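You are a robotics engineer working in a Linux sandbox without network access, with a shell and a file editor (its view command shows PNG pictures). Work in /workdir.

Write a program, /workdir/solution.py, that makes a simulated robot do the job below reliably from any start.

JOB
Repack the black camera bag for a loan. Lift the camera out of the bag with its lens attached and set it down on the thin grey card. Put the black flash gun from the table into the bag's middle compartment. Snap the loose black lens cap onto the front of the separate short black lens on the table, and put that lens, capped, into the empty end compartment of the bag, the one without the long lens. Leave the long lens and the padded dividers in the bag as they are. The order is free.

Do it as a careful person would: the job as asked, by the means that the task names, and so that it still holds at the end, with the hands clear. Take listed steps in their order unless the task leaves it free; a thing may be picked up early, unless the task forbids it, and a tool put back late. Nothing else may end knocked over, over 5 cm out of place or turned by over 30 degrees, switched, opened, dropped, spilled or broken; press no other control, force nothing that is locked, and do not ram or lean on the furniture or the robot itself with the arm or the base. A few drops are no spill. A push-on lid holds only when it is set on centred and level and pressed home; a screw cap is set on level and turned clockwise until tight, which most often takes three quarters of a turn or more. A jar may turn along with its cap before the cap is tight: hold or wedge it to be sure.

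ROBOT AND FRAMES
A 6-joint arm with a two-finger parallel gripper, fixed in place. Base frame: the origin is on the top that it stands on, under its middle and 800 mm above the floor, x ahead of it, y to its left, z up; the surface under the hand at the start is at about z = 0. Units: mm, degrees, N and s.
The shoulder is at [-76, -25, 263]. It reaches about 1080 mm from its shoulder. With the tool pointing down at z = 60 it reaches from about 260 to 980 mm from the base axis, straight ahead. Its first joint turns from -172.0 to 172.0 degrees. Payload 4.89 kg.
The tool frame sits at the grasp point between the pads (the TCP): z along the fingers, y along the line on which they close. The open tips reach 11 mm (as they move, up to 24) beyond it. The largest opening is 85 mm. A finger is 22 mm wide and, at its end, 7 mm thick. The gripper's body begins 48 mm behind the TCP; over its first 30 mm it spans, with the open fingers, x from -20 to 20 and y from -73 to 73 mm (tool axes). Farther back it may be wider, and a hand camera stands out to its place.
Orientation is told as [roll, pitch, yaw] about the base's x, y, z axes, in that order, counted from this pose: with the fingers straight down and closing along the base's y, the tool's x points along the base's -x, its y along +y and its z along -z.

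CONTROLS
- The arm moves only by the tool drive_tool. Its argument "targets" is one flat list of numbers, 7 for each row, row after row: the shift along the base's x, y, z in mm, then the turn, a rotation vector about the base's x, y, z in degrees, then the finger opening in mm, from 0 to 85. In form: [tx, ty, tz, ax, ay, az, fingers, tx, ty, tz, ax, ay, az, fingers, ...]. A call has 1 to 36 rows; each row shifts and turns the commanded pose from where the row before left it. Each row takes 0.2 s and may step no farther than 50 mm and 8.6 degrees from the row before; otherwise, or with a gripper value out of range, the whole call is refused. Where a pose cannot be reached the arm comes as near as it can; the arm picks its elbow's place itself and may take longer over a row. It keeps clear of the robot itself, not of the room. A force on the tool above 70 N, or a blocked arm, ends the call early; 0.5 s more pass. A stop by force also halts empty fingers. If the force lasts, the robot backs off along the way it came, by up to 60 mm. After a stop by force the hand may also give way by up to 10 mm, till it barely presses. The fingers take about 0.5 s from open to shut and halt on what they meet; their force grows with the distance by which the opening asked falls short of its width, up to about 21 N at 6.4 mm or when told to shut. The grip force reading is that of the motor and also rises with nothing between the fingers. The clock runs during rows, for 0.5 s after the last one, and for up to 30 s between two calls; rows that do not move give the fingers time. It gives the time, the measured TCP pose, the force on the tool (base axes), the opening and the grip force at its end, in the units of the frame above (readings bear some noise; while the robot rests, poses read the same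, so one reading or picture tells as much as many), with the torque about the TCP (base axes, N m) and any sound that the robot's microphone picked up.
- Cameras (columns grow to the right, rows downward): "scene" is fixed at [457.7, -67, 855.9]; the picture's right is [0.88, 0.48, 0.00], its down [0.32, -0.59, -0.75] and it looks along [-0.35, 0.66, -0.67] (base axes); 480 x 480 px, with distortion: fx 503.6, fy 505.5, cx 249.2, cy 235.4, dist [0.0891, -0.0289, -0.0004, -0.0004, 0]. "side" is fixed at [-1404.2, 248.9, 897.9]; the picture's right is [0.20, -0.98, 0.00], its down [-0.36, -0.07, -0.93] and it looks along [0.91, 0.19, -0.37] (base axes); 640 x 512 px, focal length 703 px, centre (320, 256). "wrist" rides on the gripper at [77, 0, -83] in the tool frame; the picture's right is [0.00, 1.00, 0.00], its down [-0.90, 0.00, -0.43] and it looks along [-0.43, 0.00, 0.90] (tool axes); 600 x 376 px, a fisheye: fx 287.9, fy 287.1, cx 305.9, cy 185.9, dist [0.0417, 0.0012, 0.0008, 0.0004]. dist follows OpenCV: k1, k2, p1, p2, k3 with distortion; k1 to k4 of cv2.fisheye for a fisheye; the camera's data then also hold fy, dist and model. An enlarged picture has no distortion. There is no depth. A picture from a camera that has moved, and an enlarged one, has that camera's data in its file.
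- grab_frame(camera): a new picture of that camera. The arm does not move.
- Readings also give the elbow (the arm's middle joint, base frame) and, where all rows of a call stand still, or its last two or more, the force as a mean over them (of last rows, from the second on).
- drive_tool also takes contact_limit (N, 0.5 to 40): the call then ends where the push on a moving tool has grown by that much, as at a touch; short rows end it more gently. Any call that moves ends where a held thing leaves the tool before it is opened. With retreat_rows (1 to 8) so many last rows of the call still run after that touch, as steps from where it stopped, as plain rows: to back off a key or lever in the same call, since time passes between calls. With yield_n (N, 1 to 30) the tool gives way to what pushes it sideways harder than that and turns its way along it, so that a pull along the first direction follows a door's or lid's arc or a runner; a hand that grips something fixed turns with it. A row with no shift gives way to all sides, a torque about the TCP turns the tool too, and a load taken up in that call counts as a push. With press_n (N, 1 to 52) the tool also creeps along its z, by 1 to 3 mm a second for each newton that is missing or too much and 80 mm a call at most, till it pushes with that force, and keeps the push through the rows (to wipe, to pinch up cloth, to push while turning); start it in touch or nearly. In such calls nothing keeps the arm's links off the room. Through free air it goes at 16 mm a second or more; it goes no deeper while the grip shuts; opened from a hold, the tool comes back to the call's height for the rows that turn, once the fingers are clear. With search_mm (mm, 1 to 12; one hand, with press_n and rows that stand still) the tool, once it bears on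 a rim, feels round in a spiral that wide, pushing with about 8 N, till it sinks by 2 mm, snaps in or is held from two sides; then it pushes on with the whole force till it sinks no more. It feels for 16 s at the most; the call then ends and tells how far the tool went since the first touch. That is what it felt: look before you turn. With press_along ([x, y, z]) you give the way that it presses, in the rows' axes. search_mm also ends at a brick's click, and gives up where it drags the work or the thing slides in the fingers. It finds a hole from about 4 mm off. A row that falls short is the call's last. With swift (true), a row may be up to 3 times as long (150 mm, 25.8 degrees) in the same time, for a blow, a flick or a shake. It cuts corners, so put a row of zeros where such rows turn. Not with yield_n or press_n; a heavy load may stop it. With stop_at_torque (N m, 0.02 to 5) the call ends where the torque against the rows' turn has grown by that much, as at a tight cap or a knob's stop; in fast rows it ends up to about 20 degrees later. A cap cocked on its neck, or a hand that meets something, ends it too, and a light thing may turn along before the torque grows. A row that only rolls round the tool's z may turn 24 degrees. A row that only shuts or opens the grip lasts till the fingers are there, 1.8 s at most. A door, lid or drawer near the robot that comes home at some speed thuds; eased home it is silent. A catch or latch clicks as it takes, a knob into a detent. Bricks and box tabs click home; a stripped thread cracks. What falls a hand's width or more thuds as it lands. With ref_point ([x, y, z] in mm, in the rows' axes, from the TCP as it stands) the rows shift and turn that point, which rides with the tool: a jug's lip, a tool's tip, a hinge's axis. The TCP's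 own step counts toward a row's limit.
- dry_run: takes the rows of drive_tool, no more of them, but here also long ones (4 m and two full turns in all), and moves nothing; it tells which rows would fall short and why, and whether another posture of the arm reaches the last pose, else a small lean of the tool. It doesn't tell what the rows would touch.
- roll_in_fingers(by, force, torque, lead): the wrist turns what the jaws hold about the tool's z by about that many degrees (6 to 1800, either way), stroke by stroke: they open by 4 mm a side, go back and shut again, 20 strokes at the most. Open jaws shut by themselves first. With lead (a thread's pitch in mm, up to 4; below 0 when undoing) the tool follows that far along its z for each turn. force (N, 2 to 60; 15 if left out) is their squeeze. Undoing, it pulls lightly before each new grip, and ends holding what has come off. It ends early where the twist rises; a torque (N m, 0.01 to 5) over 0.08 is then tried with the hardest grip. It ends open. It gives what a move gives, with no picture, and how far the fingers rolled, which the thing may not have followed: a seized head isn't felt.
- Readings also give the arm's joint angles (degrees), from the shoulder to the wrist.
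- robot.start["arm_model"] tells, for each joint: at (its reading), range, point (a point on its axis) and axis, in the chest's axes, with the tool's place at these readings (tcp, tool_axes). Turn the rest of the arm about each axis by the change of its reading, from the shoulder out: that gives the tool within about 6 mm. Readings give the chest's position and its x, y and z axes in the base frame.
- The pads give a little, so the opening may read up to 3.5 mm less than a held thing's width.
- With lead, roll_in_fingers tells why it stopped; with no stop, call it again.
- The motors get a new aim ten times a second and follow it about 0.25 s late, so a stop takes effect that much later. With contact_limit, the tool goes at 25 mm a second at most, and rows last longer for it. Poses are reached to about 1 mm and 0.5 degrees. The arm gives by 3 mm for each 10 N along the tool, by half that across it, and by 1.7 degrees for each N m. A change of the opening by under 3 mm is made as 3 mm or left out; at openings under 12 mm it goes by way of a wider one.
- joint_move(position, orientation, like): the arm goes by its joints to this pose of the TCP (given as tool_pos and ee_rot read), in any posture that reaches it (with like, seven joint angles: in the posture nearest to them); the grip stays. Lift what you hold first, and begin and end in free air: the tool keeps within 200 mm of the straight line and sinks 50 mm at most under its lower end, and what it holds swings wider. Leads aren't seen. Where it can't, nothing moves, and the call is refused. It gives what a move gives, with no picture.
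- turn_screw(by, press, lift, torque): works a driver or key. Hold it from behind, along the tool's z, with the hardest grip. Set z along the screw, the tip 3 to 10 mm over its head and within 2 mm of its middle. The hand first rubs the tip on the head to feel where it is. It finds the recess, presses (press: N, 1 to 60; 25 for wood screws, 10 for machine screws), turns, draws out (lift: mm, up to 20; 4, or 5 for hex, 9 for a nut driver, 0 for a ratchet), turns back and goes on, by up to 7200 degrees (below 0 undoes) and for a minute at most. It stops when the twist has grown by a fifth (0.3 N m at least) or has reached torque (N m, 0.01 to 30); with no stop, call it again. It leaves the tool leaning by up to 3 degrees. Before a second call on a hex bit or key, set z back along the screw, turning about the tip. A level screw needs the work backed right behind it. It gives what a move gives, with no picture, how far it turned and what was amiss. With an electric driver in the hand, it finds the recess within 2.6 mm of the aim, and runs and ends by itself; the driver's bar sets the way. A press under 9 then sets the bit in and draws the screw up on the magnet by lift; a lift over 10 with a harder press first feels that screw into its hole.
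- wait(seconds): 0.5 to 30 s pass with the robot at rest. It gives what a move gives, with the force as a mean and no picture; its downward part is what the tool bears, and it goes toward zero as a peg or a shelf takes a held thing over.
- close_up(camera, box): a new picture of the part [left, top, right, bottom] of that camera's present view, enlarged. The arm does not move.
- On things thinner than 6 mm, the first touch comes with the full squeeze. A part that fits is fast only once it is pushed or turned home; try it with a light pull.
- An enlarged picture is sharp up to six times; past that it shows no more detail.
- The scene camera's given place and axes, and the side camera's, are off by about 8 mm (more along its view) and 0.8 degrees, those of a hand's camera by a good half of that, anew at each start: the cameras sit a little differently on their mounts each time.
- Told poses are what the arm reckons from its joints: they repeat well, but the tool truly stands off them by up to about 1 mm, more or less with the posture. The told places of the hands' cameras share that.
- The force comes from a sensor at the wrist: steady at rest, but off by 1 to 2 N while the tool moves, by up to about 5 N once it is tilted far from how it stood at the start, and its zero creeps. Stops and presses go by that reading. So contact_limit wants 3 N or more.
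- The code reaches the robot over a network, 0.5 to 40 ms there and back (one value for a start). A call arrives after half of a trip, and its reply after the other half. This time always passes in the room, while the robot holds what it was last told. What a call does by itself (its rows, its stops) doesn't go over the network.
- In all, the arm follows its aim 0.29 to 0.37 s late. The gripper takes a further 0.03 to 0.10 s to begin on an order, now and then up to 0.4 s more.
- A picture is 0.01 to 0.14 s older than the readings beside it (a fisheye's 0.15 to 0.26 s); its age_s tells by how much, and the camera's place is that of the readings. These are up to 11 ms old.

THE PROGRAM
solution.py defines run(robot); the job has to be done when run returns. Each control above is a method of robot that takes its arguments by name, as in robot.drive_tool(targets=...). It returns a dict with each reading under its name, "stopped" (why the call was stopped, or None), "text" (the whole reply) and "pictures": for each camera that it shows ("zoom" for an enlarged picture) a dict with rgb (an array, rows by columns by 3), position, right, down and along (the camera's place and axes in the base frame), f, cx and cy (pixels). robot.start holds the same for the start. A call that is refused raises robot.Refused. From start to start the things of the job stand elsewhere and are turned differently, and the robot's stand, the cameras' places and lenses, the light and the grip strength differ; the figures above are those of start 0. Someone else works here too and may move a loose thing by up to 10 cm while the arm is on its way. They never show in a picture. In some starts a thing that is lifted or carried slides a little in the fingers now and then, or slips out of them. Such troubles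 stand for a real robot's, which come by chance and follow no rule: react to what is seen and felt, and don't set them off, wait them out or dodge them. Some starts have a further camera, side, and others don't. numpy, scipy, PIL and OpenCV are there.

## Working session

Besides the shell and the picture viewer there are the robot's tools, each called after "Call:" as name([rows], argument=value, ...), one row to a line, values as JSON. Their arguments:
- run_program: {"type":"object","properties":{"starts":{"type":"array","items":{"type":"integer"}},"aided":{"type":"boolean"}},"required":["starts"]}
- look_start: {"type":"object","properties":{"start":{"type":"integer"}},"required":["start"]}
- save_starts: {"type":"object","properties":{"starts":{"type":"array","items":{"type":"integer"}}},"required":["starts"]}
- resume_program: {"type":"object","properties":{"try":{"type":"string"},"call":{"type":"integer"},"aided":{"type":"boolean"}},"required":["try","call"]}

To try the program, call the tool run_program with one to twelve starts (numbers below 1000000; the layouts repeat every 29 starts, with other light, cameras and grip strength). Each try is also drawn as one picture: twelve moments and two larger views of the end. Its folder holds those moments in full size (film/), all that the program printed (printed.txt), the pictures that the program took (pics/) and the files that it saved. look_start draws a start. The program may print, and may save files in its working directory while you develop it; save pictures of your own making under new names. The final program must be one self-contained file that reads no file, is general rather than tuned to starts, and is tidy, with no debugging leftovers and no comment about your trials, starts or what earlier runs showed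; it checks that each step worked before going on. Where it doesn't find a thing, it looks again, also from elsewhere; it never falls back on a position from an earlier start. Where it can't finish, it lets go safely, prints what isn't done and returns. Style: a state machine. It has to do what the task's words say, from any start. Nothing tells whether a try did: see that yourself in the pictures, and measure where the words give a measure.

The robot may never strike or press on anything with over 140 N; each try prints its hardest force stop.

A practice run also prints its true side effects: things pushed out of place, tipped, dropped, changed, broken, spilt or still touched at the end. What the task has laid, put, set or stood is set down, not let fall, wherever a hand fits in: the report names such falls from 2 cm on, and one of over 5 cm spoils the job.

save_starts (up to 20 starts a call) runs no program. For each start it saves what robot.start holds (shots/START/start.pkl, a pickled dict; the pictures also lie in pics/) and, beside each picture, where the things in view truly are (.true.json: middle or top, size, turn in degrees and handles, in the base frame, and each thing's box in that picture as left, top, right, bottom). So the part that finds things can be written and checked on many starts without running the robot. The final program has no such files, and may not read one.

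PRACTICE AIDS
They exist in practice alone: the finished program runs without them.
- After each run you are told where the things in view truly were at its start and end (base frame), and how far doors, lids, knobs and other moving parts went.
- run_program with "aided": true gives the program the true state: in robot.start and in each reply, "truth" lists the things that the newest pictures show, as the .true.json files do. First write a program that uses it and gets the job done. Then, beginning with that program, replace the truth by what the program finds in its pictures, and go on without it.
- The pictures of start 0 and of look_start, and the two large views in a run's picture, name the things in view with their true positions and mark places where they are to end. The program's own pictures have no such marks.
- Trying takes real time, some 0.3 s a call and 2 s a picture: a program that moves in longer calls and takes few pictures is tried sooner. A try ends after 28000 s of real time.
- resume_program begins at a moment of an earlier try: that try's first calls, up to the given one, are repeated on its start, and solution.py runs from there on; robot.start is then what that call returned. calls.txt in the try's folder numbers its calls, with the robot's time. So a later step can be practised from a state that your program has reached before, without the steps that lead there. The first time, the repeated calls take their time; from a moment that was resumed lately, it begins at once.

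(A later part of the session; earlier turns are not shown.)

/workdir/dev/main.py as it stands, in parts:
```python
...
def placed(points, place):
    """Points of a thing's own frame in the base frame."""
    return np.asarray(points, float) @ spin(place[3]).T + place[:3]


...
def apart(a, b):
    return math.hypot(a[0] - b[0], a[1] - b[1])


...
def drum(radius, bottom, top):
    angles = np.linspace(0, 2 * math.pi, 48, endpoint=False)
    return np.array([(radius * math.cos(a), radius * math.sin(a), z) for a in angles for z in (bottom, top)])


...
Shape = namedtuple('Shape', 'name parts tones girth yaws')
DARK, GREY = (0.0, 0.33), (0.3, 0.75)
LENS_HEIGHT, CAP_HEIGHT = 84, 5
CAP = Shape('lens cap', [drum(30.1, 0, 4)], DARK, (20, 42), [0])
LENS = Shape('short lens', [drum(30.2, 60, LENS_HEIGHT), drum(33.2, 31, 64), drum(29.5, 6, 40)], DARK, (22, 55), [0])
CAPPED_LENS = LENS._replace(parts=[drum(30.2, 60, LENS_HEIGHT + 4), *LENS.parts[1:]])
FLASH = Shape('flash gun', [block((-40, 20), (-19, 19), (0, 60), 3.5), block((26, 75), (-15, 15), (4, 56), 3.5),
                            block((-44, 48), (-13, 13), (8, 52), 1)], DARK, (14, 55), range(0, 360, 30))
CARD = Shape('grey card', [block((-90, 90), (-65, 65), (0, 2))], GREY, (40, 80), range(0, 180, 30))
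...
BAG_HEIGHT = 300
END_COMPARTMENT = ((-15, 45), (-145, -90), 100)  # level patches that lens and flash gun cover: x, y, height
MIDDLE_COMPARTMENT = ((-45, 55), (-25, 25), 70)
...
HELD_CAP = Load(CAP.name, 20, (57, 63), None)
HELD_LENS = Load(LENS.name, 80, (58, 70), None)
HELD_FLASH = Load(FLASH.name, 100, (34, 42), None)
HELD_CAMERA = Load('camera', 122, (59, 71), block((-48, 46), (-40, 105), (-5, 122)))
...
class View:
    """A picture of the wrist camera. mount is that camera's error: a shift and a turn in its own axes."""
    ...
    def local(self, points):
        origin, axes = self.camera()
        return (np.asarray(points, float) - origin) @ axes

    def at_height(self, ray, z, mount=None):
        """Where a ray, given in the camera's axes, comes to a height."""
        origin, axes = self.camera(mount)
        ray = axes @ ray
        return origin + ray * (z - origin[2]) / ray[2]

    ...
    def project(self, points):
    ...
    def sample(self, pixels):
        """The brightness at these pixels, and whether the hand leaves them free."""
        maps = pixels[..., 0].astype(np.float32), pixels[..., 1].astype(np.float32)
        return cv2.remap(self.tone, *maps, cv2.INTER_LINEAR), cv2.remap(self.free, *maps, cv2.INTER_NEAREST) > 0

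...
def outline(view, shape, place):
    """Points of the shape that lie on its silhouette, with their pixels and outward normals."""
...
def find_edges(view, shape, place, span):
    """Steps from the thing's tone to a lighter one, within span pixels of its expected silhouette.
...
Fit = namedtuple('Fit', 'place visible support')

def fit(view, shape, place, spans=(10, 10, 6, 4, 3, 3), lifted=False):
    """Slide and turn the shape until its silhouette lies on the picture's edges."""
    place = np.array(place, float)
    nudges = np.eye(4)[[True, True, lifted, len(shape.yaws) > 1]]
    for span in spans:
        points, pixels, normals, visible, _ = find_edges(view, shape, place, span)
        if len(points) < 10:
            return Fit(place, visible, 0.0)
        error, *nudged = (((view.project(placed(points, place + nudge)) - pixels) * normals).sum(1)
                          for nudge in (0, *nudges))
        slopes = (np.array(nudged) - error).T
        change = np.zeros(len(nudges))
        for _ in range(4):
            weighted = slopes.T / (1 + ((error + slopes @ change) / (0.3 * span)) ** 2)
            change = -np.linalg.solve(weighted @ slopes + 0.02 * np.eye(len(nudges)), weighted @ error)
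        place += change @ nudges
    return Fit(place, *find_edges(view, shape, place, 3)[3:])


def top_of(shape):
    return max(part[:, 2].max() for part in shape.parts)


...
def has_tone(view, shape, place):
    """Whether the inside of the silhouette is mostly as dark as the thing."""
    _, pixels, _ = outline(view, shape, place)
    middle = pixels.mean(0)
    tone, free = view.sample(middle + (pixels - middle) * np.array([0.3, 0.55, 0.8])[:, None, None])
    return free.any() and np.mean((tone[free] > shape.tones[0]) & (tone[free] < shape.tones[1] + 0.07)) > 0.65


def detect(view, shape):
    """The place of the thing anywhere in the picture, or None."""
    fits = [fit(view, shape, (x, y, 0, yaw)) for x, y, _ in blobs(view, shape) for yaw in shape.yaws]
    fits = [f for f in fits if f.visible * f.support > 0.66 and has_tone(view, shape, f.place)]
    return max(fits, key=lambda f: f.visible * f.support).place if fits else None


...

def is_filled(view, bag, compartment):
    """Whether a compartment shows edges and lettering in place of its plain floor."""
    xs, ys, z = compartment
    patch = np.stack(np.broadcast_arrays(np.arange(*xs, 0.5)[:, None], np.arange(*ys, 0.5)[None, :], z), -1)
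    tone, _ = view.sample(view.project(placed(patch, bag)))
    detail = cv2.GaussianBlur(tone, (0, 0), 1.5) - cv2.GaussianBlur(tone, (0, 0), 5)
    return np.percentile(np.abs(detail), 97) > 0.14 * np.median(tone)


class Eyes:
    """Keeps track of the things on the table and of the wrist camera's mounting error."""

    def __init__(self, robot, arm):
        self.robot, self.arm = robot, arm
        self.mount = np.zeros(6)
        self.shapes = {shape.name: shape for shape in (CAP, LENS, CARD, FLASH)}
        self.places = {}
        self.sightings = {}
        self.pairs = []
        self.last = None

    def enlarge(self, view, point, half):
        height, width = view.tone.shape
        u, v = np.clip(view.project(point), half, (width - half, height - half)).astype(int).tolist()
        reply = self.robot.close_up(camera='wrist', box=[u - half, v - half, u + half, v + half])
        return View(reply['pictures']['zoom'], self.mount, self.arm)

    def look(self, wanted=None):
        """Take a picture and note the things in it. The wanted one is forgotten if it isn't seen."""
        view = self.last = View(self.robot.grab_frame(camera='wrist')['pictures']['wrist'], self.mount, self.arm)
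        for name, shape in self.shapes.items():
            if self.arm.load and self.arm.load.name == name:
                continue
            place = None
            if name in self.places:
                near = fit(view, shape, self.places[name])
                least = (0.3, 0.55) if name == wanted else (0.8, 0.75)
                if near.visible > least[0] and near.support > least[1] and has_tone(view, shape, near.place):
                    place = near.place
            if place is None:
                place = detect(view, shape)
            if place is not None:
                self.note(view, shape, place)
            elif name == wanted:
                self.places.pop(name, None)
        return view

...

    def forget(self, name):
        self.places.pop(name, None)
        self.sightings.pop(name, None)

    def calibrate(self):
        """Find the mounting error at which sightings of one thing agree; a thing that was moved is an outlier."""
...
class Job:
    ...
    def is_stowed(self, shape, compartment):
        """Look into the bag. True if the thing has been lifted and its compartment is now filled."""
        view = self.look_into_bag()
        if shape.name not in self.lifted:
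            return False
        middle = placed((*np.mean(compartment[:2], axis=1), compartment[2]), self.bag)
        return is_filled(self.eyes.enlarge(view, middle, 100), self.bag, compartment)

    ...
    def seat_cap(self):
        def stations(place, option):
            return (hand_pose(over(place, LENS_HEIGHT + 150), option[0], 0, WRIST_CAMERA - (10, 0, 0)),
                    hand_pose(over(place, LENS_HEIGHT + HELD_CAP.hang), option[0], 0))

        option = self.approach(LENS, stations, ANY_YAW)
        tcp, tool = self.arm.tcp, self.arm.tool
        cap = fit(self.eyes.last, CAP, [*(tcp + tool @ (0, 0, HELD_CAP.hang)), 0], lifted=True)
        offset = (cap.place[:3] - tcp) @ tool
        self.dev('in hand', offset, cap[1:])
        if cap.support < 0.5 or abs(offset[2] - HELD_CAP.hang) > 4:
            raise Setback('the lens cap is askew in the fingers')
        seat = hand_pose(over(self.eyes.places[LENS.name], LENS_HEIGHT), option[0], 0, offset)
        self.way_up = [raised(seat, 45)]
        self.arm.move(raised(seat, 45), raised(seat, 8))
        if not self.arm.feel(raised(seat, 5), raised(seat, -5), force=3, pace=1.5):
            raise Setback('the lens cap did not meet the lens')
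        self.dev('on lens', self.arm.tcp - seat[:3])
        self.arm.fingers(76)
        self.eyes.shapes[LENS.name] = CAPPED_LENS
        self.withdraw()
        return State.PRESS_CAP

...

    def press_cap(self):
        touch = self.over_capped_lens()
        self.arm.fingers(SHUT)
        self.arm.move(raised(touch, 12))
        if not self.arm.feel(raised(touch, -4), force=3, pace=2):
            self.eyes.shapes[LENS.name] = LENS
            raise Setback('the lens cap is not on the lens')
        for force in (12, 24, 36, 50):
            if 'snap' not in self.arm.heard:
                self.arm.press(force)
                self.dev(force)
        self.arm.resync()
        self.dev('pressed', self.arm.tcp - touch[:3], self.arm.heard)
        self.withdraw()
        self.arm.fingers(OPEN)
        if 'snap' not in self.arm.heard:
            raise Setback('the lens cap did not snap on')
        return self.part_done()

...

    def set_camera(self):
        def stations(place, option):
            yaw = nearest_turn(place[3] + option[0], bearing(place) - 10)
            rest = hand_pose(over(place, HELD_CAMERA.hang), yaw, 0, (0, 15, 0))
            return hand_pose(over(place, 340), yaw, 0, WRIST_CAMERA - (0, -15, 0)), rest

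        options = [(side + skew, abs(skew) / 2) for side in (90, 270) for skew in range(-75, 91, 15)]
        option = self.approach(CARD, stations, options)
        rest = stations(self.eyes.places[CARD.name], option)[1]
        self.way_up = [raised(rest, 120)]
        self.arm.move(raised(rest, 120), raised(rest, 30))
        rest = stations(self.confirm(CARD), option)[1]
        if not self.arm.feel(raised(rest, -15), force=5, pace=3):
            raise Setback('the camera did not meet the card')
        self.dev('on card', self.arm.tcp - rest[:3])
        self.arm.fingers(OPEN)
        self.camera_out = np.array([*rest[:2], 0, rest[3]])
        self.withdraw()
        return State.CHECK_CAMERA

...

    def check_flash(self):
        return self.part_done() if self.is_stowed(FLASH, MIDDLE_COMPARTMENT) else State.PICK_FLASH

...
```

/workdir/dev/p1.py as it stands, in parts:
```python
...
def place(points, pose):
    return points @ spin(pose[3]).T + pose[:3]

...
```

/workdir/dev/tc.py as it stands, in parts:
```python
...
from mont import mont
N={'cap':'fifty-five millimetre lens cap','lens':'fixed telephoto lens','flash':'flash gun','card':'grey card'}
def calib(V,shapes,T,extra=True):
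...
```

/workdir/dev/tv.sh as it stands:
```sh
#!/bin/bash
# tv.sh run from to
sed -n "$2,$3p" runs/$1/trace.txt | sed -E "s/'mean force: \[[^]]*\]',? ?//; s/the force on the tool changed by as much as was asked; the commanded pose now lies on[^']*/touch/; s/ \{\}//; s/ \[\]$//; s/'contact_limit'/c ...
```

View /workdir/pics/m.png

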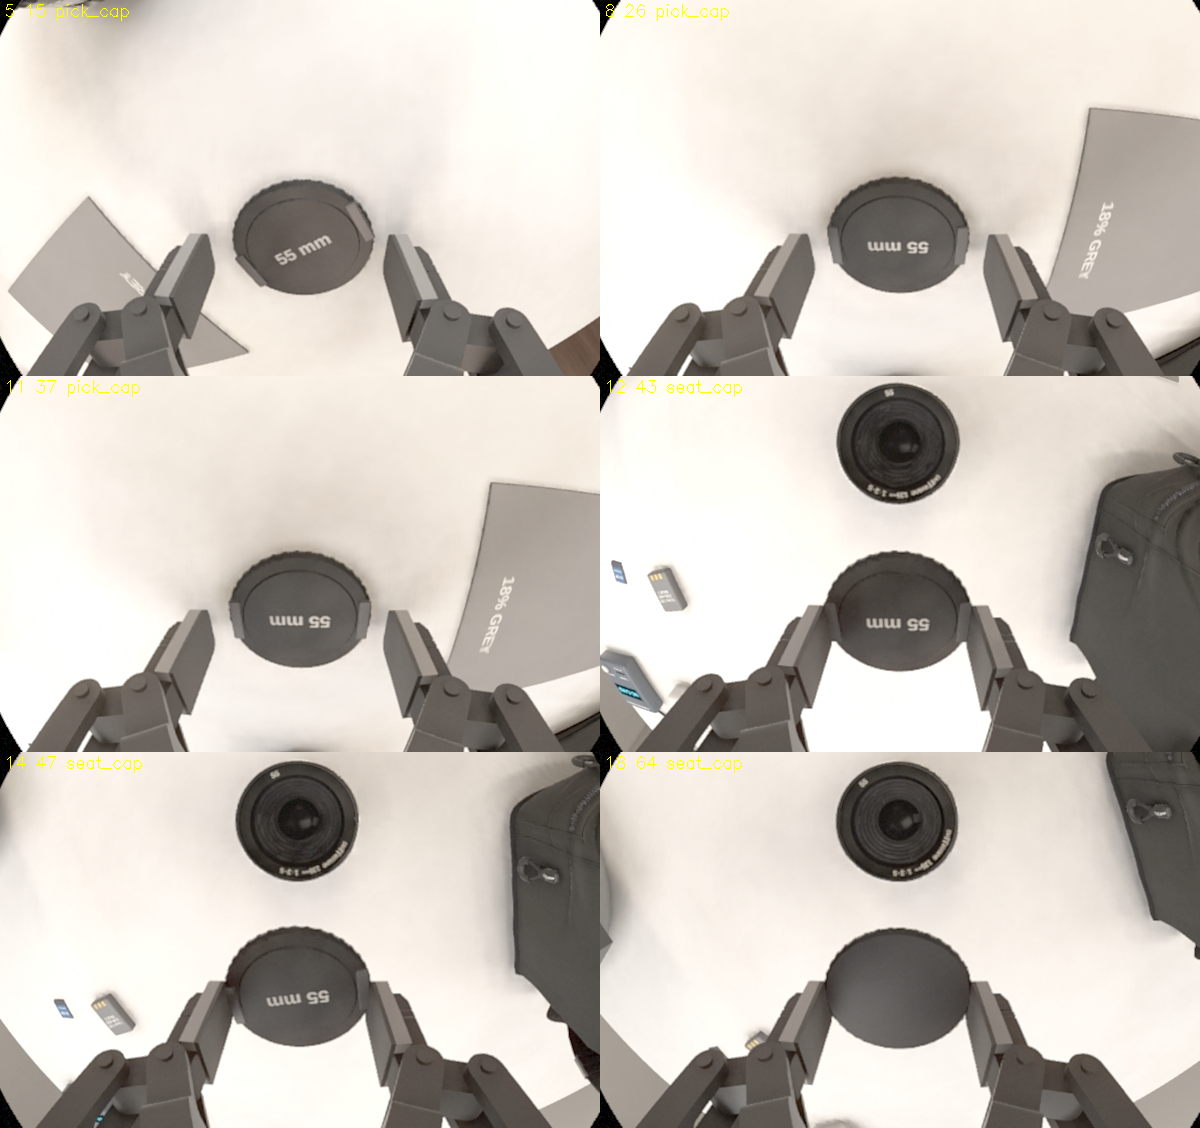

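```bash
cd /workdir && cat > dev/tg.py <<'EOF'
import sys,pickle,glob; sys.path.insert(0,'/workdir/dev')
from main import *
from types import SimpleNamespace as NS
def view(l,mount=None):
    load={x.name:x for x in (HELD_CAP,HELD_LENS,HELD_FLASH,HELD_CAMERA)}.get(l['load'])
    return View(l['pic'], l['mount'] if mount is None else mount, NS(gap=l['opening'], load=load, tool=l['rot'], tcp=l['pos']))
def inner(v,shape,place):
    _, pixels, _ = outline(v, shape, place)
    middle = pixels.mean(0)
    tone, free = v.sample(middle + (pixels - middle) * np.array([0.3, 0.55, 0.8])[:, None, None])
    return np.percentile(tone[free],[35,65]).round(2).tolist() if free.any() else None
if __name__=='__main__':
    L=pickle.load(open('runs/018_start12/log.pkl','rb'))
    for i,sh in ((4,CAP),(5,CAP),(8,CAP),(11,CAP),(12,LENS),(14,LENS),(18,LENS)):
        l=L[i]; v=view(l); f=fit(v,sh,l['places'][sh.name]); print(i,l['places'][sh.name].round(1),f.place.round(1),round(f.visible,2),round(f.support,2),inner(v,sh,f.place),has_tone(v,sh,f.place),l['mount'].round(1))
    print([ (l['tag'],l['truth'].get('fixed telephoto lens',{}).get('centre')) for l in L[11:19]])
    for d in sorted(glob.glob('runs/01[58]_*')):
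        L=pickle.load(open(d+'/log.pkl','rb')); R={}
        for i,l in enumerate(L[:-1]):
            if l['pic']['rgb'].shape[0]!=376: continue
            v=view(l)
            for sh in (CAP,LENS,FLASH,CARD):
                p=L[i+1]['places'].get(sh.name)
                if p is None: continue
                f=fit(v,sh,p,spans=())
                if f.visible>0.7 and f.support>0.7: R.setdefault(sh.name,[]).append(inner(v,sh,p))
        print(d[5:],{k:(min(x[0] for x in r),max(x[1] for x in r)) for k,r in R.items()})
EOF
python3 dev/tg.py
```

```text
4 [ 70.  400.2   0.    0. ] [ 71.3 401.3   0.    0. ] 1.0 0.56 [0.16, 0.17] True [ 2.3  1.9  3.  -0.  -0.1  0.1]
5 [ 71.4 401.3   0.    0. ] [ 69.  404.7   0.    0. ] 0.95 0.45 [0.16, 0.18] True [ 2.3  1.9  3.  -0.  -0.1  0.1]
8 [ 69.8 400.1   0.    0. ] [ 73.2 401.    0.    0. ] 0.94 0.49 [0.15, 0.17] True [ 2.7  1.8  3.4 -0.  -0.2  0.1]
11 [ 70.3 400.1   0.    0. ] [ 72.9 398.9   0.    0. ] 0.97 0.57 [0.15, 0.16] True [ 3.2  2.1  4.2  0.  -0.3  0. ]
12 [222. 397.   0.   0.] [221.3 395.3   0.    0. ] 1.0 0.51 [0.04, 0.07] True [ 3.2  2.1  4.2  0.  -0.3  0. ]
14 [221.8 397.2   0.    0. ] [221.  395.2   0.    0. ] 1.0 0.48 [0.03, 0.07] True [ 3.3  2.1  4.2  0.  -0.3  0. ]
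18 [222.1 397.3   0.    0. ] [221.2 396.1   0.    0. ] 1.0 0.56 [0.04, 0.07] True [ 3.5  1.7  4.7 -0.  -0.3  0.1]
[('37 pick_cap', [221.0, 396.0, 42.0]), ('43 seat_cap', [221.0, 396.0, 42.0]), ('45 seat_cap', [221.0, 396.0, 42.0]), ('47 seat_cap', [221.0, 396.0, 42.0]), ('52 pick_cap', [221.0, 396.0, 42.0]), ('54 pick_cap', [221.0, 396.0, 42.0]), ('58 pick_cap', [221.0, 396.0, 42.0]), ('64 seat_cap', [221.0, 396.0, 42.0])]
015_start1 {'lens cap': (0.11, 0.19), 'short lens': (0.05, 0.18), 'flash gun': (0.12, 0.16), 'grey card': (0.5, 0.51)}
015_start10 {'lens cap': (0.15, 0.26), 'short lens': (0.06, 0.3), 'flash gun': (0.13, 0.18), 'grey card': (0.51, 0.58)}
015_start13 {'lens cap': (0.14, 0.15), 'short lens': (0.07, 0.19), 'flash gun': (0.13, 0.16), 'grey card': (0.11, 0.49)}
015_start14 {'lens cap': (0.13, 0.16), 'short lens': (0.06, 0.2), 'flash gun': (0.12, 0.15), 'grey card': (0.1, 0.51)}
015_start2 {'lens cap': (0.14, 0.17), 'short lens': (0.08, 0.22), 'flash gun': (0.12, 0.16), 'grey card': (0.49, 0.51)}
015_start7 {'lens cap': (0.14, 0.18), 'short lens': (0.05, 0.21), 'flash gun': (0.14, 0.17), 'grey card': (0.49, 0.53)}
018_start11 {'lens cap': (0.14, 0.19), 'short lens': (0.06, 0.23), 'flash gun': (0.11, 0.16), 'grey card': (0.07, 0.5)}
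018_start12 {'lens cap': (0.12, 0.28), 'short lens': (0.08, 0.22), 'grey card': (0.48, 0.55), 'flash gun': (0.11, 0.17)}
018_start3 {'lens cap': (0.12, 0.16), 'short lens': (0.06, 0.22), 'flash gun': (0.11, 0.23), 'grey card': (0.09, 0.52)}
018_start4 {'lens cap': (0.15, 0.19), 'short lens': (0.08, 0.23), 'flash gun': (0.13, 0.17), 'grey card': (0.09, 0.52)}
018_start5 {'lens cap': (0.13, 0.17), 'short lens': (0.06, 0.17), 'flash gun': (0.13, 0.16), 'grey card': (0.49, 0.5)}
018_start6 {'lens cap': (0.13, 0.16), 'short lens': (0.06, 0.24), 'flash gun': (0.14, 0.17), 'grey card': (0.15, 0.51)}
018_start8 {'lens cap': (0.12, 0.15), 'short lens': (0.06, 0.18), 'grey card': (0.44, 0.45), 'flash gun': (0.12, 0.15)}
018_start9 {'lens cap': (0.14, 0.15), 'short lens': (0.07, 0.18), 'grey card': (0.48, 0.51), 'flash gun': (0.13, 0.16)}
```

```bash
cd /workdir && cat > dev/th.py <<'EOF'
from tg import *
N={'lens cap':'fifty-five millimetre lens cap','short lens':'fixed telephoto lens'}
def bundle(L):
    obs=[]
    for i,l in enumerate(L):
        if l['pic']['rgb'].shape[0]!=376: continue
        if 'press' in l['tag'] or 'lift' in l['tag']: break
        for sh in (CAP,LENS):
            t=l['truth'].get(N[sh.name])
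            if t is None or l['load']==sh.name or abs(t['centre'][2]-(2 if sh is CAP else 42))>2: continue
            v=view(l); f=fit(v,sh,[*t['centre'][:2],0,0],lifted=True)
            if f.visible<0.9 or f.support<0.8: continue
            pts,pix,nor,_,_=find_edges(v,sh,f.place,3)
            obs.append((v,sh,tuple(t['centre'][:2]),pts,pix,nor,f.place[2],np.linalg.norm(v.local(f.place[:3]))))
    keys=sorted({o[2] for o in obs})
    def res(x):
        out=[]
        for v,sh,k,pts,pix,nor,_,_ in obs:
            v.mount=x[:6]; j=keys.index(k); p=np.array([k[0]+x[7+2*j],k[1]+x[8+2*j],0,0])
            out.append((((v.project(placed(pts,p))-pix)*nor).sum(1)+x[6])/np.sqrt(len(pts))*4)
        return np.r_[np.concatenate(out),x[7:]/0.7]
    r=least_squares(res,np.zeros(7+2*len(keys)),loss='soft_l1')
    return r.x[:7].round(2),len(obs),np.sqrt(np.mean(r.fun**2)).round(2),[(o[1].name[0],int(o[7]),round(o[6],1)) for o in obs]
if __name__=='__main__':
  for d in sorted(glob.glob('runs/01[58]_*')):
    L=pickle.load(open(d+'/log.pkl','rb'))
    b=bundle(L); est=[l['mount'] for l in L if 'seat' in l['tag']][0]
    print(d[9:],b[0].tolist(),b[1],b[2],'est',est.round(1).tolist())
    if '12' in d: print(b[3])
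EOF
python3 dev/th.py
```

```text
start1 [-2.57, -1.22, 14.1, -0.36, 0.03, -0.11, -0.16] 12 0.24 est [-2.3, -1.3, 13.9, -0.3, 0.0, -0.2]
start10 [-9.21, -2.99, 3.37, -0.55, 0.22, 0.33, -0.05] 7 0.21 est [-8.9, -2.9, 3.4, -0.5, 0.2, 0.3]
start13 [0.98, 1.02, -5.64, -0.4, 0.15, -0.12, -0.1] 8 0.22 est [1.0, 0.9, -5.4, -0.4, 0.1, -0.2]
start14 [-4.5, 1.39, -4.63, 0.02, -0.23, 0.14, -0.1] 7 0.22 est [-4.2, 1.0, -4.1, 0.0, -0.3, 0.2]
start2 [-2.61, 4.31, 1.23, 0.46, -0.22, -0.5, -0.04] 8 0.23 est [-2.8, 3.6, 1.8, 0.4, -0.2, -0.4]
start7 [-0.82, -3.5, 4.07, -0.31, 0.35, 0.32, -0.03] 8 0.22 est [-0.8, -3.6, 3.9, -0.3, 0.3, 0.2]
start11 [5.86, 3.85, -1.9, 0.25, -0.06, 0.01, -0.06] 9 0.21 est [6.0, 3.5, -2.1, 0.2, -0.1, -0.1]
start12 [4.6, -0.44, 7.27, -0.22, -0.55, 0.21, -0.03] 20 0.22 est [3.2, 2.1, 4.2, 0.0, -0.3, 0.0]
[('s', 646, np.float64(7.7)), ('l', 441, np.float64(6.6)), ('s', 437, np.float64(7.9)), ('l', 436, np.float64(6.4)), ('s', 440, np.float64(5.2)), ('l', 197, np.float64(5.4)), ('l', 658, np.float64(-2.5)), ('s', 647, np.float64(5.2)), ('l', 198, np.float64(5.0)), ('s', 253, np.float64(3.8)), ('l', 660, np.float64(-4.1)), ('s', 645, np.float64(5.6)), ('l', 198, np.float64(4.4)), ('s', 254, np.float64(3.2)), ('l', 125, np.float64(2.9)), ('s', 227, np.float64(3.4)), ('s', 645, np.float64(5.1)), ('s', 227, np.float64(3.6)), ('s', 651, np.float64(0.1)), ('s', 227, np.float64(3.1))]
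start3 [-2.67, -0.2, -1.45, -0.08, 0.11, 0.14, 0.12] 20 0.36 est [-2.1, 0.0, -1.3, 0.0, 0.1, -0.1]
start4 [-4.35, 4.36, -3.59, 0.25, 0.02, 0.17, 0.07] 8 0.2 est [-4.5, 4.2, -2.8, 0.3, 0.0, 0.2]
start5 [-0.48, -0.63, 6.72, 0.21, 0.03, 0.32, -0.02] 8 0.19 est [-0.6, -0.5, 6.7, 0.2, 0.0, 0.2]
start6 [1.14, 0.72, -0.77, -0.18, 0.78, -0.16, 0.02] 9 0.21 est [1.8, 0.9, -0.9, -0.2, 0.7, -0.2]
start8 [3.52, 2.89, -0.81, 0.07, 0.16, -0.4, -0.01] 8 0.19 est [3.6, 2.5, -1.1, 0.0, 0.2, -0.4]
start9 [3.13, 0.68, -1.08, -0.05, 0.47, -0.22, 0.04] 8 0.2 est [3.2, 0.7, -1.2, -0.0, 0.5, -0.2]
```

```bash
cd /workdir && grep -n "pick_lens t\|stow_lens\|recover" runs/018_start11/trace.txt | head -1; dev/tv.sh 018_start11 64 82 150; echo; dev/tv.sh 018_start3 43 48 260;  echo; dev/tv.sh 018_start9 84 92 150
```

```text
63:63 pick_lens t=121.5 n=17 {} p=[485.7, 158.1, 169.1] r=[-0.1, -14.1, -119.6] F=[-1.5, 0.4, 0.4] w=85.1 ['mean force: [-0.9, 0.39, -0.41]']
64 pick_lens grab_frame
65 pick_lens t=123.2 n=4 p=[486.2, 158.1, 116.6] r=[-0.1, -14.1, -120.1] F=[-1.3, 0.6, 0.2] w=85.1
66 pick_lens grab_frame
67 pick_lens t=125.8 n=9 {cl: 5} p=[486.7, 158.5, 73.9] r=[-0.1, -14.1, -120.1] F=[-1.5, 0.9, 0.6] w=85.1
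68 pick_lens t=127.8 n=2 p=[486.4, 158.9, 74.1] r=[-0.1, -14.1, -120.1] F=[-1.7, 0.8, 0.8] w=66.4
69 pick_lens t=131.0 n=5 p=[485.9, 158.6, 103.6] r=[0.0, -13.9, -120.1] F=[-1.3, 0.6, -0.7] w=59.6
70 stow_lens t=136.8 n=26 p=[773.6, 306.8, 345.6] r=[-0.1, -3.2, -111.1] F=[-1.2, -0.1, -4.4] w=59.6
71 stow_lens t=144.7 n=36 {cl: 14} p=[778.4, 299.9, 176.2] r=[0.0, -21.6, -119.5] F=[-2.3, 0.4, -4.0] w=59.6
72 stow_lens t=148.8 n=17 {cl: 14} p=[760.5, 296.1, 115.7] r=[0.1, -15.2, -116.3] F=[-0.4, 0.2, -2.0] w=59.6 ['stopped in row 17: touch']
73 recover t=154.5 n=21 p=[773.1, 306.8, 343.2] r=[-0.1, -2.3, -111.0] F=[-0.9, 0.4, -4.7] w=59.6
74 recover t=159.8 n=23 p=[486.9, 158.9, 170.4] r=[-0.1, -13.9, -119.7] F=[-1.7, 0.2, -3.3] w=59.6
75 recover t=163.6 n=22 {cl: 5} p=[486.7, 157.8, 103.5] r=[-0.1, -13.9, -120.2] F=[-2.0, 0.3, -1.6] w=59.6 ['stopped in row 16: touch']
76 recover t=164.7 n=2 p=[486.7, 157.8, 103.5] r=[-0.1, -13.9, -120.2] F=[-1.9, 0.6, 0.6] w=70.0
77 recover t=166.8 n=7 p=[486.4, 158.6, 169.4] r=[0.4, -14.0, -119.9] F=[-1.5, 0.7, -0.6] w=70.0
78 recover t=167.8 n=2 p=[486.5, 158.6, 169.3] r=[-0.2, -14.4, -119.7] F=[-1.6, 0.2, -0.4] w=85.1
79 check_lens t=171.9 n=17 p=[796.4, 330.6, 362.7] r=[-0.2, 24.9, -119.7] F=[0.9, -0.7, -0.9] w=85.1
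80 check_lens grab_frame
81 check_lens close_up
82 pick_lens t=176.3 n=17 p=[637.8, 325.4, 505.1] r=[-0.1, 9.9, -55.1] F=[-0.2, -0.3, -0.3] w=85.1

43 pick_cap t=103.7 n=8 p=[374.2, -560.5, 505.0] r=[-0.1, 10.0, -145.5] F=[-0.8, -0.5, 0.5] w=72.5
44 pick_cap grab_frame
45 pick_cap t=109.5 n=36 p=[111.5, -77.8, 505.0] r=[-0.2, 9.9, -56.3] F=[1.1, -0.3, -0.4] w=72.5 ["out of reach, approached as far as the arm can: row 23 (row 23: the arm can't take that pose from this posture"]
46 recover t=110.5 n=2 p=[111.0, -77.5, 504.7] r=[0.2, 9.9, -56.2] F=[0.9, -0.3, -0.6] w=85.3
47 pick_cap t=111.7 n=2 p=[111.0, -77.5, 504.7] r=[0.2, 9.9, -56.2] F=[0.8, -0.4, -0.4] w=72.5
48 pick_cap t=119.5 n=34 p=[638.1, 326.1, 504.9] r=[0.3, 9.9, -55.1] F=[0.5, -0.4, -0.4] w=72.5

84 pick_flash t=167.6 n=8 {cl: 5} p=[6.6, 907.5, 65.8] r=[-0.1, 25.0, -68.7] F=[-0.3, 1.3, 0.7] w=62.4
85 pick_flash t=169.1 n=2 p=[6.6, 907.4, 66.1] r=[0.0, 25.0, -68.7] F=[-0.7, 2.0, 0.6] w=38.1
86 pick_flash t=170.8 n=5 p=[6.4, 906.9, 95.8] r=[-0.1, 24.9, -68.7] F=[-0.2, 1.2, -2.7] w=38.1
87 stow_flash t=176.8 n=27 p=[311.5, 784.0, 334.9] r=[0.2, 0.1, 4.5] F=[-0.5, 0.1, -2.5] w=38.1
88 stow_flash t=184.7 n=36 {cl: 10} p=[322.4, 804.4, 163.7] r=[0.2, -12.0, 4.4] F=[-0.6, -0.5, -2.5] w=38.1
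89 stow_flash t=185.6 n=1 {cl: 10} p=[322.5, 804.2, 158.9] r=[0.2, -12.0, 4.4] F=[-0.7, 0.0, -2.3] w=38.1
90 stow_flash t=189.3 n=24 {cl: 4} p=[323.2, 804.7, 126.2] r=[0.2, -12.0, 4.4] F=[-0.7, 0.2, -1.6] w=38.1 ['stopped in row 16: touch']
91 stow_flash t=190.4 n=2 p=[323.2, 804.7, 126.1] r=[0.2, -12.0, 4.4] F=[-1.2, -0.1, -0.2] w=44.5
92 stow_flash t=194.7 n=18 p=[310.6, 784.7, 334.7] r=[-0.1, -0.1, 4.5] F=[-0.3, -0.3, -0.7] w=44.5
```

```bash
cd /workdir && python3 - <<'EOF'
import numpy as np
P=np.load('dev/cloud3.npy')-[310,805,0]
xs=np.arange(-160,181,20); ys=np.arange(-270,231,20)
print('   y:',' '.join(f'{y:4d}' for y in ys))
for x in xs:
    row=[]
    for y in ys:
        q=P[(abs(P[:,0]-x)<=10)&(abs(P[:,1]-y)<=10),2]
        row.append(f'{np.sort(q)[-2]:4.0f}' if len(q)>2 else '   .')
    print(f'{x:5d}',' '.join(row))
EOF
```

```text
   y: -270 -250 -230 -210 -190 -170 -150 -130 -110  -90  -70  -50  -30  -10   10   30   50   70   90  110  130  150  170  190  210  230
 -160    .    .    .    .    .    .    .    .    .    .    .    .    .    .    .    .    .    .    .    .    .    .    .    .    .    .
 -140    .    .    .    .    .    .    .    .  128  128  130  142  184  188  188  184  184  188  188    .    .    .    .    .    .    .
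 -120    .    .    .    .   44    .  128  130  148  164  188  196  194  190  188  176  176  194  194  188  172    .    .    .    .    .
 -100    .    .    .   56   76  140  146  146  170  196  202  200  188  182  136  134  134  190  200  196  176    .    .    .    .    .
  -80    .   26   80  128  140  146  158  188  200  208  206  194  148  148  146  140  146  146  194  200    .    .    .    .    .    .
  -60    .   80  104  142  158  164  194  208  218  212  182    .    .    .    .    .    .  152  128  202  206    .    .    .    .    .
  -40    .   86  142  152  172  196  214  224  220  196    .    .    .    .    .    .    .  166  172  196  200  140  112    .    .    .
  -20    .    .  172  182  212  224  230  226  206    .    .    .    .    .    .    .    .  160  166  158  200  112  110   92    .    .
    0    .    .  214  218  232  232  230  202    .    .    .    .    .    .    .    .    .    .  100  104  170  206  110  110    .    .
   20    .  220  230  236  242  232  220    .    .    .    .    .    .    .    .    .    .    .    .  100   92   74  206  110   92    .
   40    .  212  230  236  242  242  244  242    .    .    .    .    .    .    .    .    .    .    .  140   64   62  202  110    .    .
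   60    .    .    .  230  232  242  248  254  254  260    .    .    .    .    .    .    .    .    .    .    .   80  116  128  116    .
   80    .    .    .   26    .   80  242  256  260  266  266  158  172  158  158  160  134  124  146  152  142  140  118  116    .    .
  100    .  158    .    .  184  206  226  226  260  266  262  266  194  200  158  206  158  182  176  172  166  152  134  116    .    .
  120    .    .    .    .  188    .    .    .  164  182  188  260  266  278  224  218  200  194  188  178  164  134  116    .    .    .
  140    .    .    .    .    .    .    .    .    .    .    .  184  194  200    .  196  196    .  152  154  146  128    .    .    .    .
  160    .    .    .    .    .    .    .    .    .    .    .  164  176  176    .    .  164  166  158    .    .    .    .    .    .    .
  180    .    .    .    .    .    .    .    .    .    .    .    .    .    .    .    .    .    .    .    .    .    .    .    .    .    .
```

```bash
cd /workdir && python3 - <<'EOF'
s=open('dev/main.py').read()
def rep(a,b,n=1):
    global s
    assert s.count(a)==n,(a,s.count(a))
    s=s.replace(a,b)
a=s.index("def fit(view"); b=s.index("def top_of(")
s=s[:a]+'''def fit(view, shape, place):
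    """Slide, raise and turn the shape until its silhouette lies on the picture's edges."""
    place = np.array(place, float)
    level, leeway = place[2], 12 + 0.02 * np.linalg.norm(view.local(place[:3]))
    nudges = np.eye(4 if len(shape.yaws) > 1 else 3, 4)
    for span, stiffness in ((10, 100), (10, 100), (6, 0.02), (4, 0.02), (3, 0.02), (3, 0.02)):
        points, pixels, normals, visible, _ = find_edges(view, shape, place, span)
        if len(points) < 10 or abs(place[2] - level) > leeway:
            return Fit(place, visible, 0.0)
        error, *nudged = (((view.project(placed(points, place + nudge)) - pixels) * normals).sum(1)
                          for nudge in (0, *nudges))
        slopes = (np.array(nudged) - error).T
        spring = stiffness * nudges[:, 2]
        change = np.zeros(len(nudges))
        for _ in range(4):
            weighted = slopes.T / (1 + ((error + slopes @ change) / (0.3 * span)) ** 2)
            change = -np.linalg.solve(weighted @ slopes + np.diag(spring + 0.02),
                                      weighted @ error + spring * (place[2] - level))
        place += change @ nudges
    return Fit(place, *find_edges(view, shape, place, 3)[3:])


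def fit_capped_lens(view, place):
    """The best fit of the lens with the cap lying on it, and how far the cap juts out along the fit's yaw."""
    fits = [(fit(view, CAPPED_LENS, place), 0)]
    for overhang in (3, 6, 9, 12, 15, 18, 22) if fits[0][0].support < 0.85 else ():
        shape = LENS._replace(parts=[*LENS.parts, CAP.parts[0] + (overhang, 0, LENS_HEIGHT)], yaws=range(0, 360, 45))
        fits += [(fit(view, shape, (*place[:3], yaw)), overhang) for yaw in shape.yaws]
    return max(fits, key=lambda pair: pair[0].support)


'''+s[b:]
rep('''    """The place of the thing anywhere in the picture, or None."""''','''    """The best fit of the thing anywhere in the picture, or None."""''')
rep('''    return max(fits, key=lambda f: f.visible * f.support).place if fits else None''','''    return max(fits, key=lambda f: f.visible * f.support, default=None)''')
a=s.index("def is_filled("); b=s.index("class Eyes:")
s=s[:a]+'''def shows_detail(view, place, patch):
    """Whether a level patch in a thing's frame shows edges or lettering rather than a plain surface."""
    xs, ys, z = patch
    points = np.stack(np.broadcast_arrays(np.arange(*xs, 0.5)[:, None], np.arange(*ys, 0.5)[None, :], z), -1)
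    tone, _ = view.sample(view.project(placed(points, place)))
    detail = cv2.GaussianBlur(tone, (0, 0), 1.5) - cv2.GaussianBlur(tone, (0, 0), 5)
    return np.percentile(np.abs(detail), 97) > 0.14 * np.median(tone)


'''+s[b:]
rep("return is_filled(","return shows_detail(")
rep("""        self.places = {}
        self.sightings = {}
""","""        self.places = {}
        self.last_known = {}
        self.sightings = {}
""")
a=s.index("            place = None\n            if name in self.places:"); b=s.index("    def forget(self")
s=s[:a]+'''            found = fit(view, shape, self.places[name]) if name in self.places else None
            visible, support = (0.3, 0.55) if name == wanted else (0.8, 0.75)
            if not (found and found.visible > visible and found.support > support and has_tone(view, shape, found.place)):
                found = detect(view, shape)
            if found:
                self.note(view, shape, found)
            elif name == wanted:
                self.places.pop(name, None)
        return view

    def note(self, view, shape, found):
        height = 0.7 * top_of(shape)
        ray = view.local(found.place[:3] + (0, 0, height))
        if found.support > 0.8:
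            earlier = self.sightings.setdefault(shape.name, [])
            self.pairs += [(other, (view, ray), height) for other in earlier[-4:]]
            earlier.append((view, ray))
            self.calibrate()
        place = np.array([*view.at_height(ray, height)[:2], 0, found.place[3]])
        self.places[shape.name] = self.last_known[shape.name] = place

'''+s[b:]
rep(", 0], lifted=True)",", 0])")
rep("""CAP = Shape('lens cap', [drum(30.1, 0, 4)], DARK, (20, 42), [0])
""","""CAP = Shape('lens cap', [drum(30.1, 0, 4)], DARK, (20, 42), [0])
CAP_LABEL = ((-14, 14), (-14, 14), 4)  # a level patch: x, y, height
""")
rep("""  # level patches that lens and flash gun cover: x, y, height""","""  # the patches that the lens and the flash gun cover""")
open('dev/main.py','w').write(s)
EOF
sed -i 's/,lifted=True//' dev/th.py
cat > dev/replay.py <<'EOF'
from tg import *
import time
N={'lens cap':'fifty-five millimetre lens cap','short lens':'fixed telephoto lens','flash gun':'flash gun','grey card':'grey card'}
W={'pick_cap':CAP,'seat_cap':LENS,'press_cap':LENS,'pick_lens':LENS,'set_camera':CARD,'pick_flash':FLASH}
LOADS={x.name:x for x in (HELD_CAP,HELD_LENS,HELD_FLASH,HELD_CAMERA)}
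def replay(d,upto=99,verbose=False):
    L=pickle.load(open(d+'/log.pkl','rb')); arm=NS(); cur={}
    E=Eyes(NS(grab_frame=lambda camera: {'pictures':{'wrist':cur['l']['pic']}}),arm); out=[]; t0=time.time()
    for i,l in enumerate(L[:upto]):
        if l['pic']['rgb'].shape[0]!=376: continue
        cur['l']=l; arm.gap,arm.load,arm.tool,arm.tcp=l['opening'],LOADS.get(l['load']),l['rot'],l['pos']
        tag=l['tag'].split()[1]
        if l['load']: E.forget(l['load'])
        if tag=='press_cap': E.shapes[LENS.name]=CAPPED_LENS
        if tag=='check_flash': E.forget(LENS.name)
        w=W.get(tag) if l['pos'][2]<300 else None
        before={k:v for k,v in E.places.items()}
        v=E.look(w and w.name)
        for k,p in E.places.items():
            if before.get(k) is p: continue
            t=l['truth'].get(N[k])
            if t is None: continue
            e=apart(p,t['centre'])
            if w and k==w.name: out.append(f'{k[0]}{e:.1f}')
            elif e>12: out.append(f'FALSE({i},{k},{p[:2].round()},{t["centre"]})')
        if w and w.name not in E.places: out.append(f'MISS({i},{w.name})')
        if w is CAP and CAP.name in E.places and l['pos'][2]>100: out.append('up' if shows_detail(v,E.places[CAP.name],CAP_LABEL) else 'DOWN')
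        if tag=='press_cap': f,o=fit_capped_lens(v,E.last_known[LENS.name]); out.append(f'[{o} {f.support:.2f}]')
        if tag=='seat_cap' and 'm' not in cur: cur['m']=E.mount.round(1).tolist()
    print(d[5:],cur.get('m'),' '.join(out),f'{time.time()-t0:.0f}s')
if __name__=='__main__':
    for d in sorted(sum((glob.glob('runs/'+a) for a in sys.argv[1:]),[])): replay(d,32)
EOF
python3 dev/replay.py '015_*' '018_*'
```

```text
015_start1 [-2.5, -1.2, 14.0, -0.3, 0.0, -0.1] FALSE(0,flash gun,[688. 699.],[685.0, 682.0, 30.0]) FALSE(1,flash gun,[685. 700.],[685.0, 682.0, 30.0]) l0.3 up l0.2 l0.3 up l0.2 s0.5 s0.7 [0 0.89] g0.4 g0.1 MISS(15,grey card) s1.5 s1.1 f2.4 f2.5 9s
015_start10 [-8.8, -2.7, 3.5, -0.5, 0.1, 0.3] FALSE(0,flash gun,[689. 694.],[685.0, 682.0, 30.0]) l0.3 up l0.3 s1.0 s1.0 [3 0.87] MISS(11,grey card) g1.0 g0.5 MISS(19,grey card) s1.2 s1.2 f2.0 f2.4 10s
015_start13 [1.1, 1.2, -5.4, -0.4, 0.1, -0.1] l0.1 up l0.1 s0.2 s0.2 [3 0.87] g0.4 g0.3 MISS(13,grey card) s0.6 s0.2 f1.2 f1.3 9s
015_start14 [-4.2, 1.4, -4.4, 0.0, -0.3, 0.2] l0.9 up l0.8 s0.9 s0.8 [0 0.86] g0.4 g1.0 MISS(13,grey card) s0.6 s0.2 f0.9 f0.8 8s
015_start2 [-2.7, 4.1, 1.6, 0.5, -0.2, -0.4] l1.2 up l1.3 s1.4 s1.2 [0 0.85] g1.5 g1.4 MISS(13,grey card) s0.9 s1.0 f0.9 f0.5 7s
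015_start7 [-0.7, -3.4, 4.0, -0.3, 0.3, 0.3] l1.2 up l1.4 s0.7 s1.2 [0 0.84] g0.4 g0.4 MISS(13,grey card) s1.5 s1.2 f2.6 f2.6 8s
018_start11 [5.9, 3.6, -2.1, 0.2, -0.1, -0.0] l1.4 up l1.4 s1.4 s1.2 [0 0.86] g1.0 g0.4 s0.9 s1.1 s0.6 s0.9 f1.5 f1.8 9s
018_start12 [4.7, -0.5, 7.2, -0.2, -0.5, 0.2] l1.0 up l1.0 l0.9 up l0.9 l0.7 up l0.7 s0.7 s0.8 FALSE(15,lens cap,[255. 281.],[284.0, 380.0, 132.0]) l103.1 DOWN l103.3 s1.0 s1.8 [3 0.88] s0.5 [3 0.88] s1.1 [0 0.89] g0.7 g0.8 16s
018_start3 [-2.1, 0.2, -1.2, 0.0, 0.1, -0.1] l1.1 up l1.2 s2.4 14s
018_start4 [-4.3, 4.6, -3.1, 0.3, 0.0, 0.2] l1.4 up l1.3 s1.5 s1.8 [0 0.88] g0.9 g0.5 s0.9 s1.0 f2.0 f2.0 7s
018_start5 [-0.5, -0.4, 6.8, 0.3, 0.0, 0.2] l0.2 up l0.4 s1.1 s1.4 [0 0.87] g2.1 g0.4 s0.6 s0.5 f2.5 f2.6 6s
018_start6 [1.7, 0.9, -0.8, -0.2, 0.7, -0.2] l0.9 up l0.9 s1.0 s1.1 [0 0.86] g0.2 g0.3 s0.3 s0.3 f1.5 f1.2 8s
018_start8 [3.6, 2.7, -0.9, 0.0, 0.1, -0.4] l0.4 up l0.3 s0.5 s0.6 [0 0.87] g3.4 g0.1 s0.6 s0.6 f1.8 f2.1 8s
018_start9 [3.2, 0.8, -1.2, -0.0, 0.5, -0.2] l0.8 up l0.8 s0.8 s1.1 [3 0.92] g0.9 g0.9 s1.1 s1.0 f2.2 f2.3 8s
```

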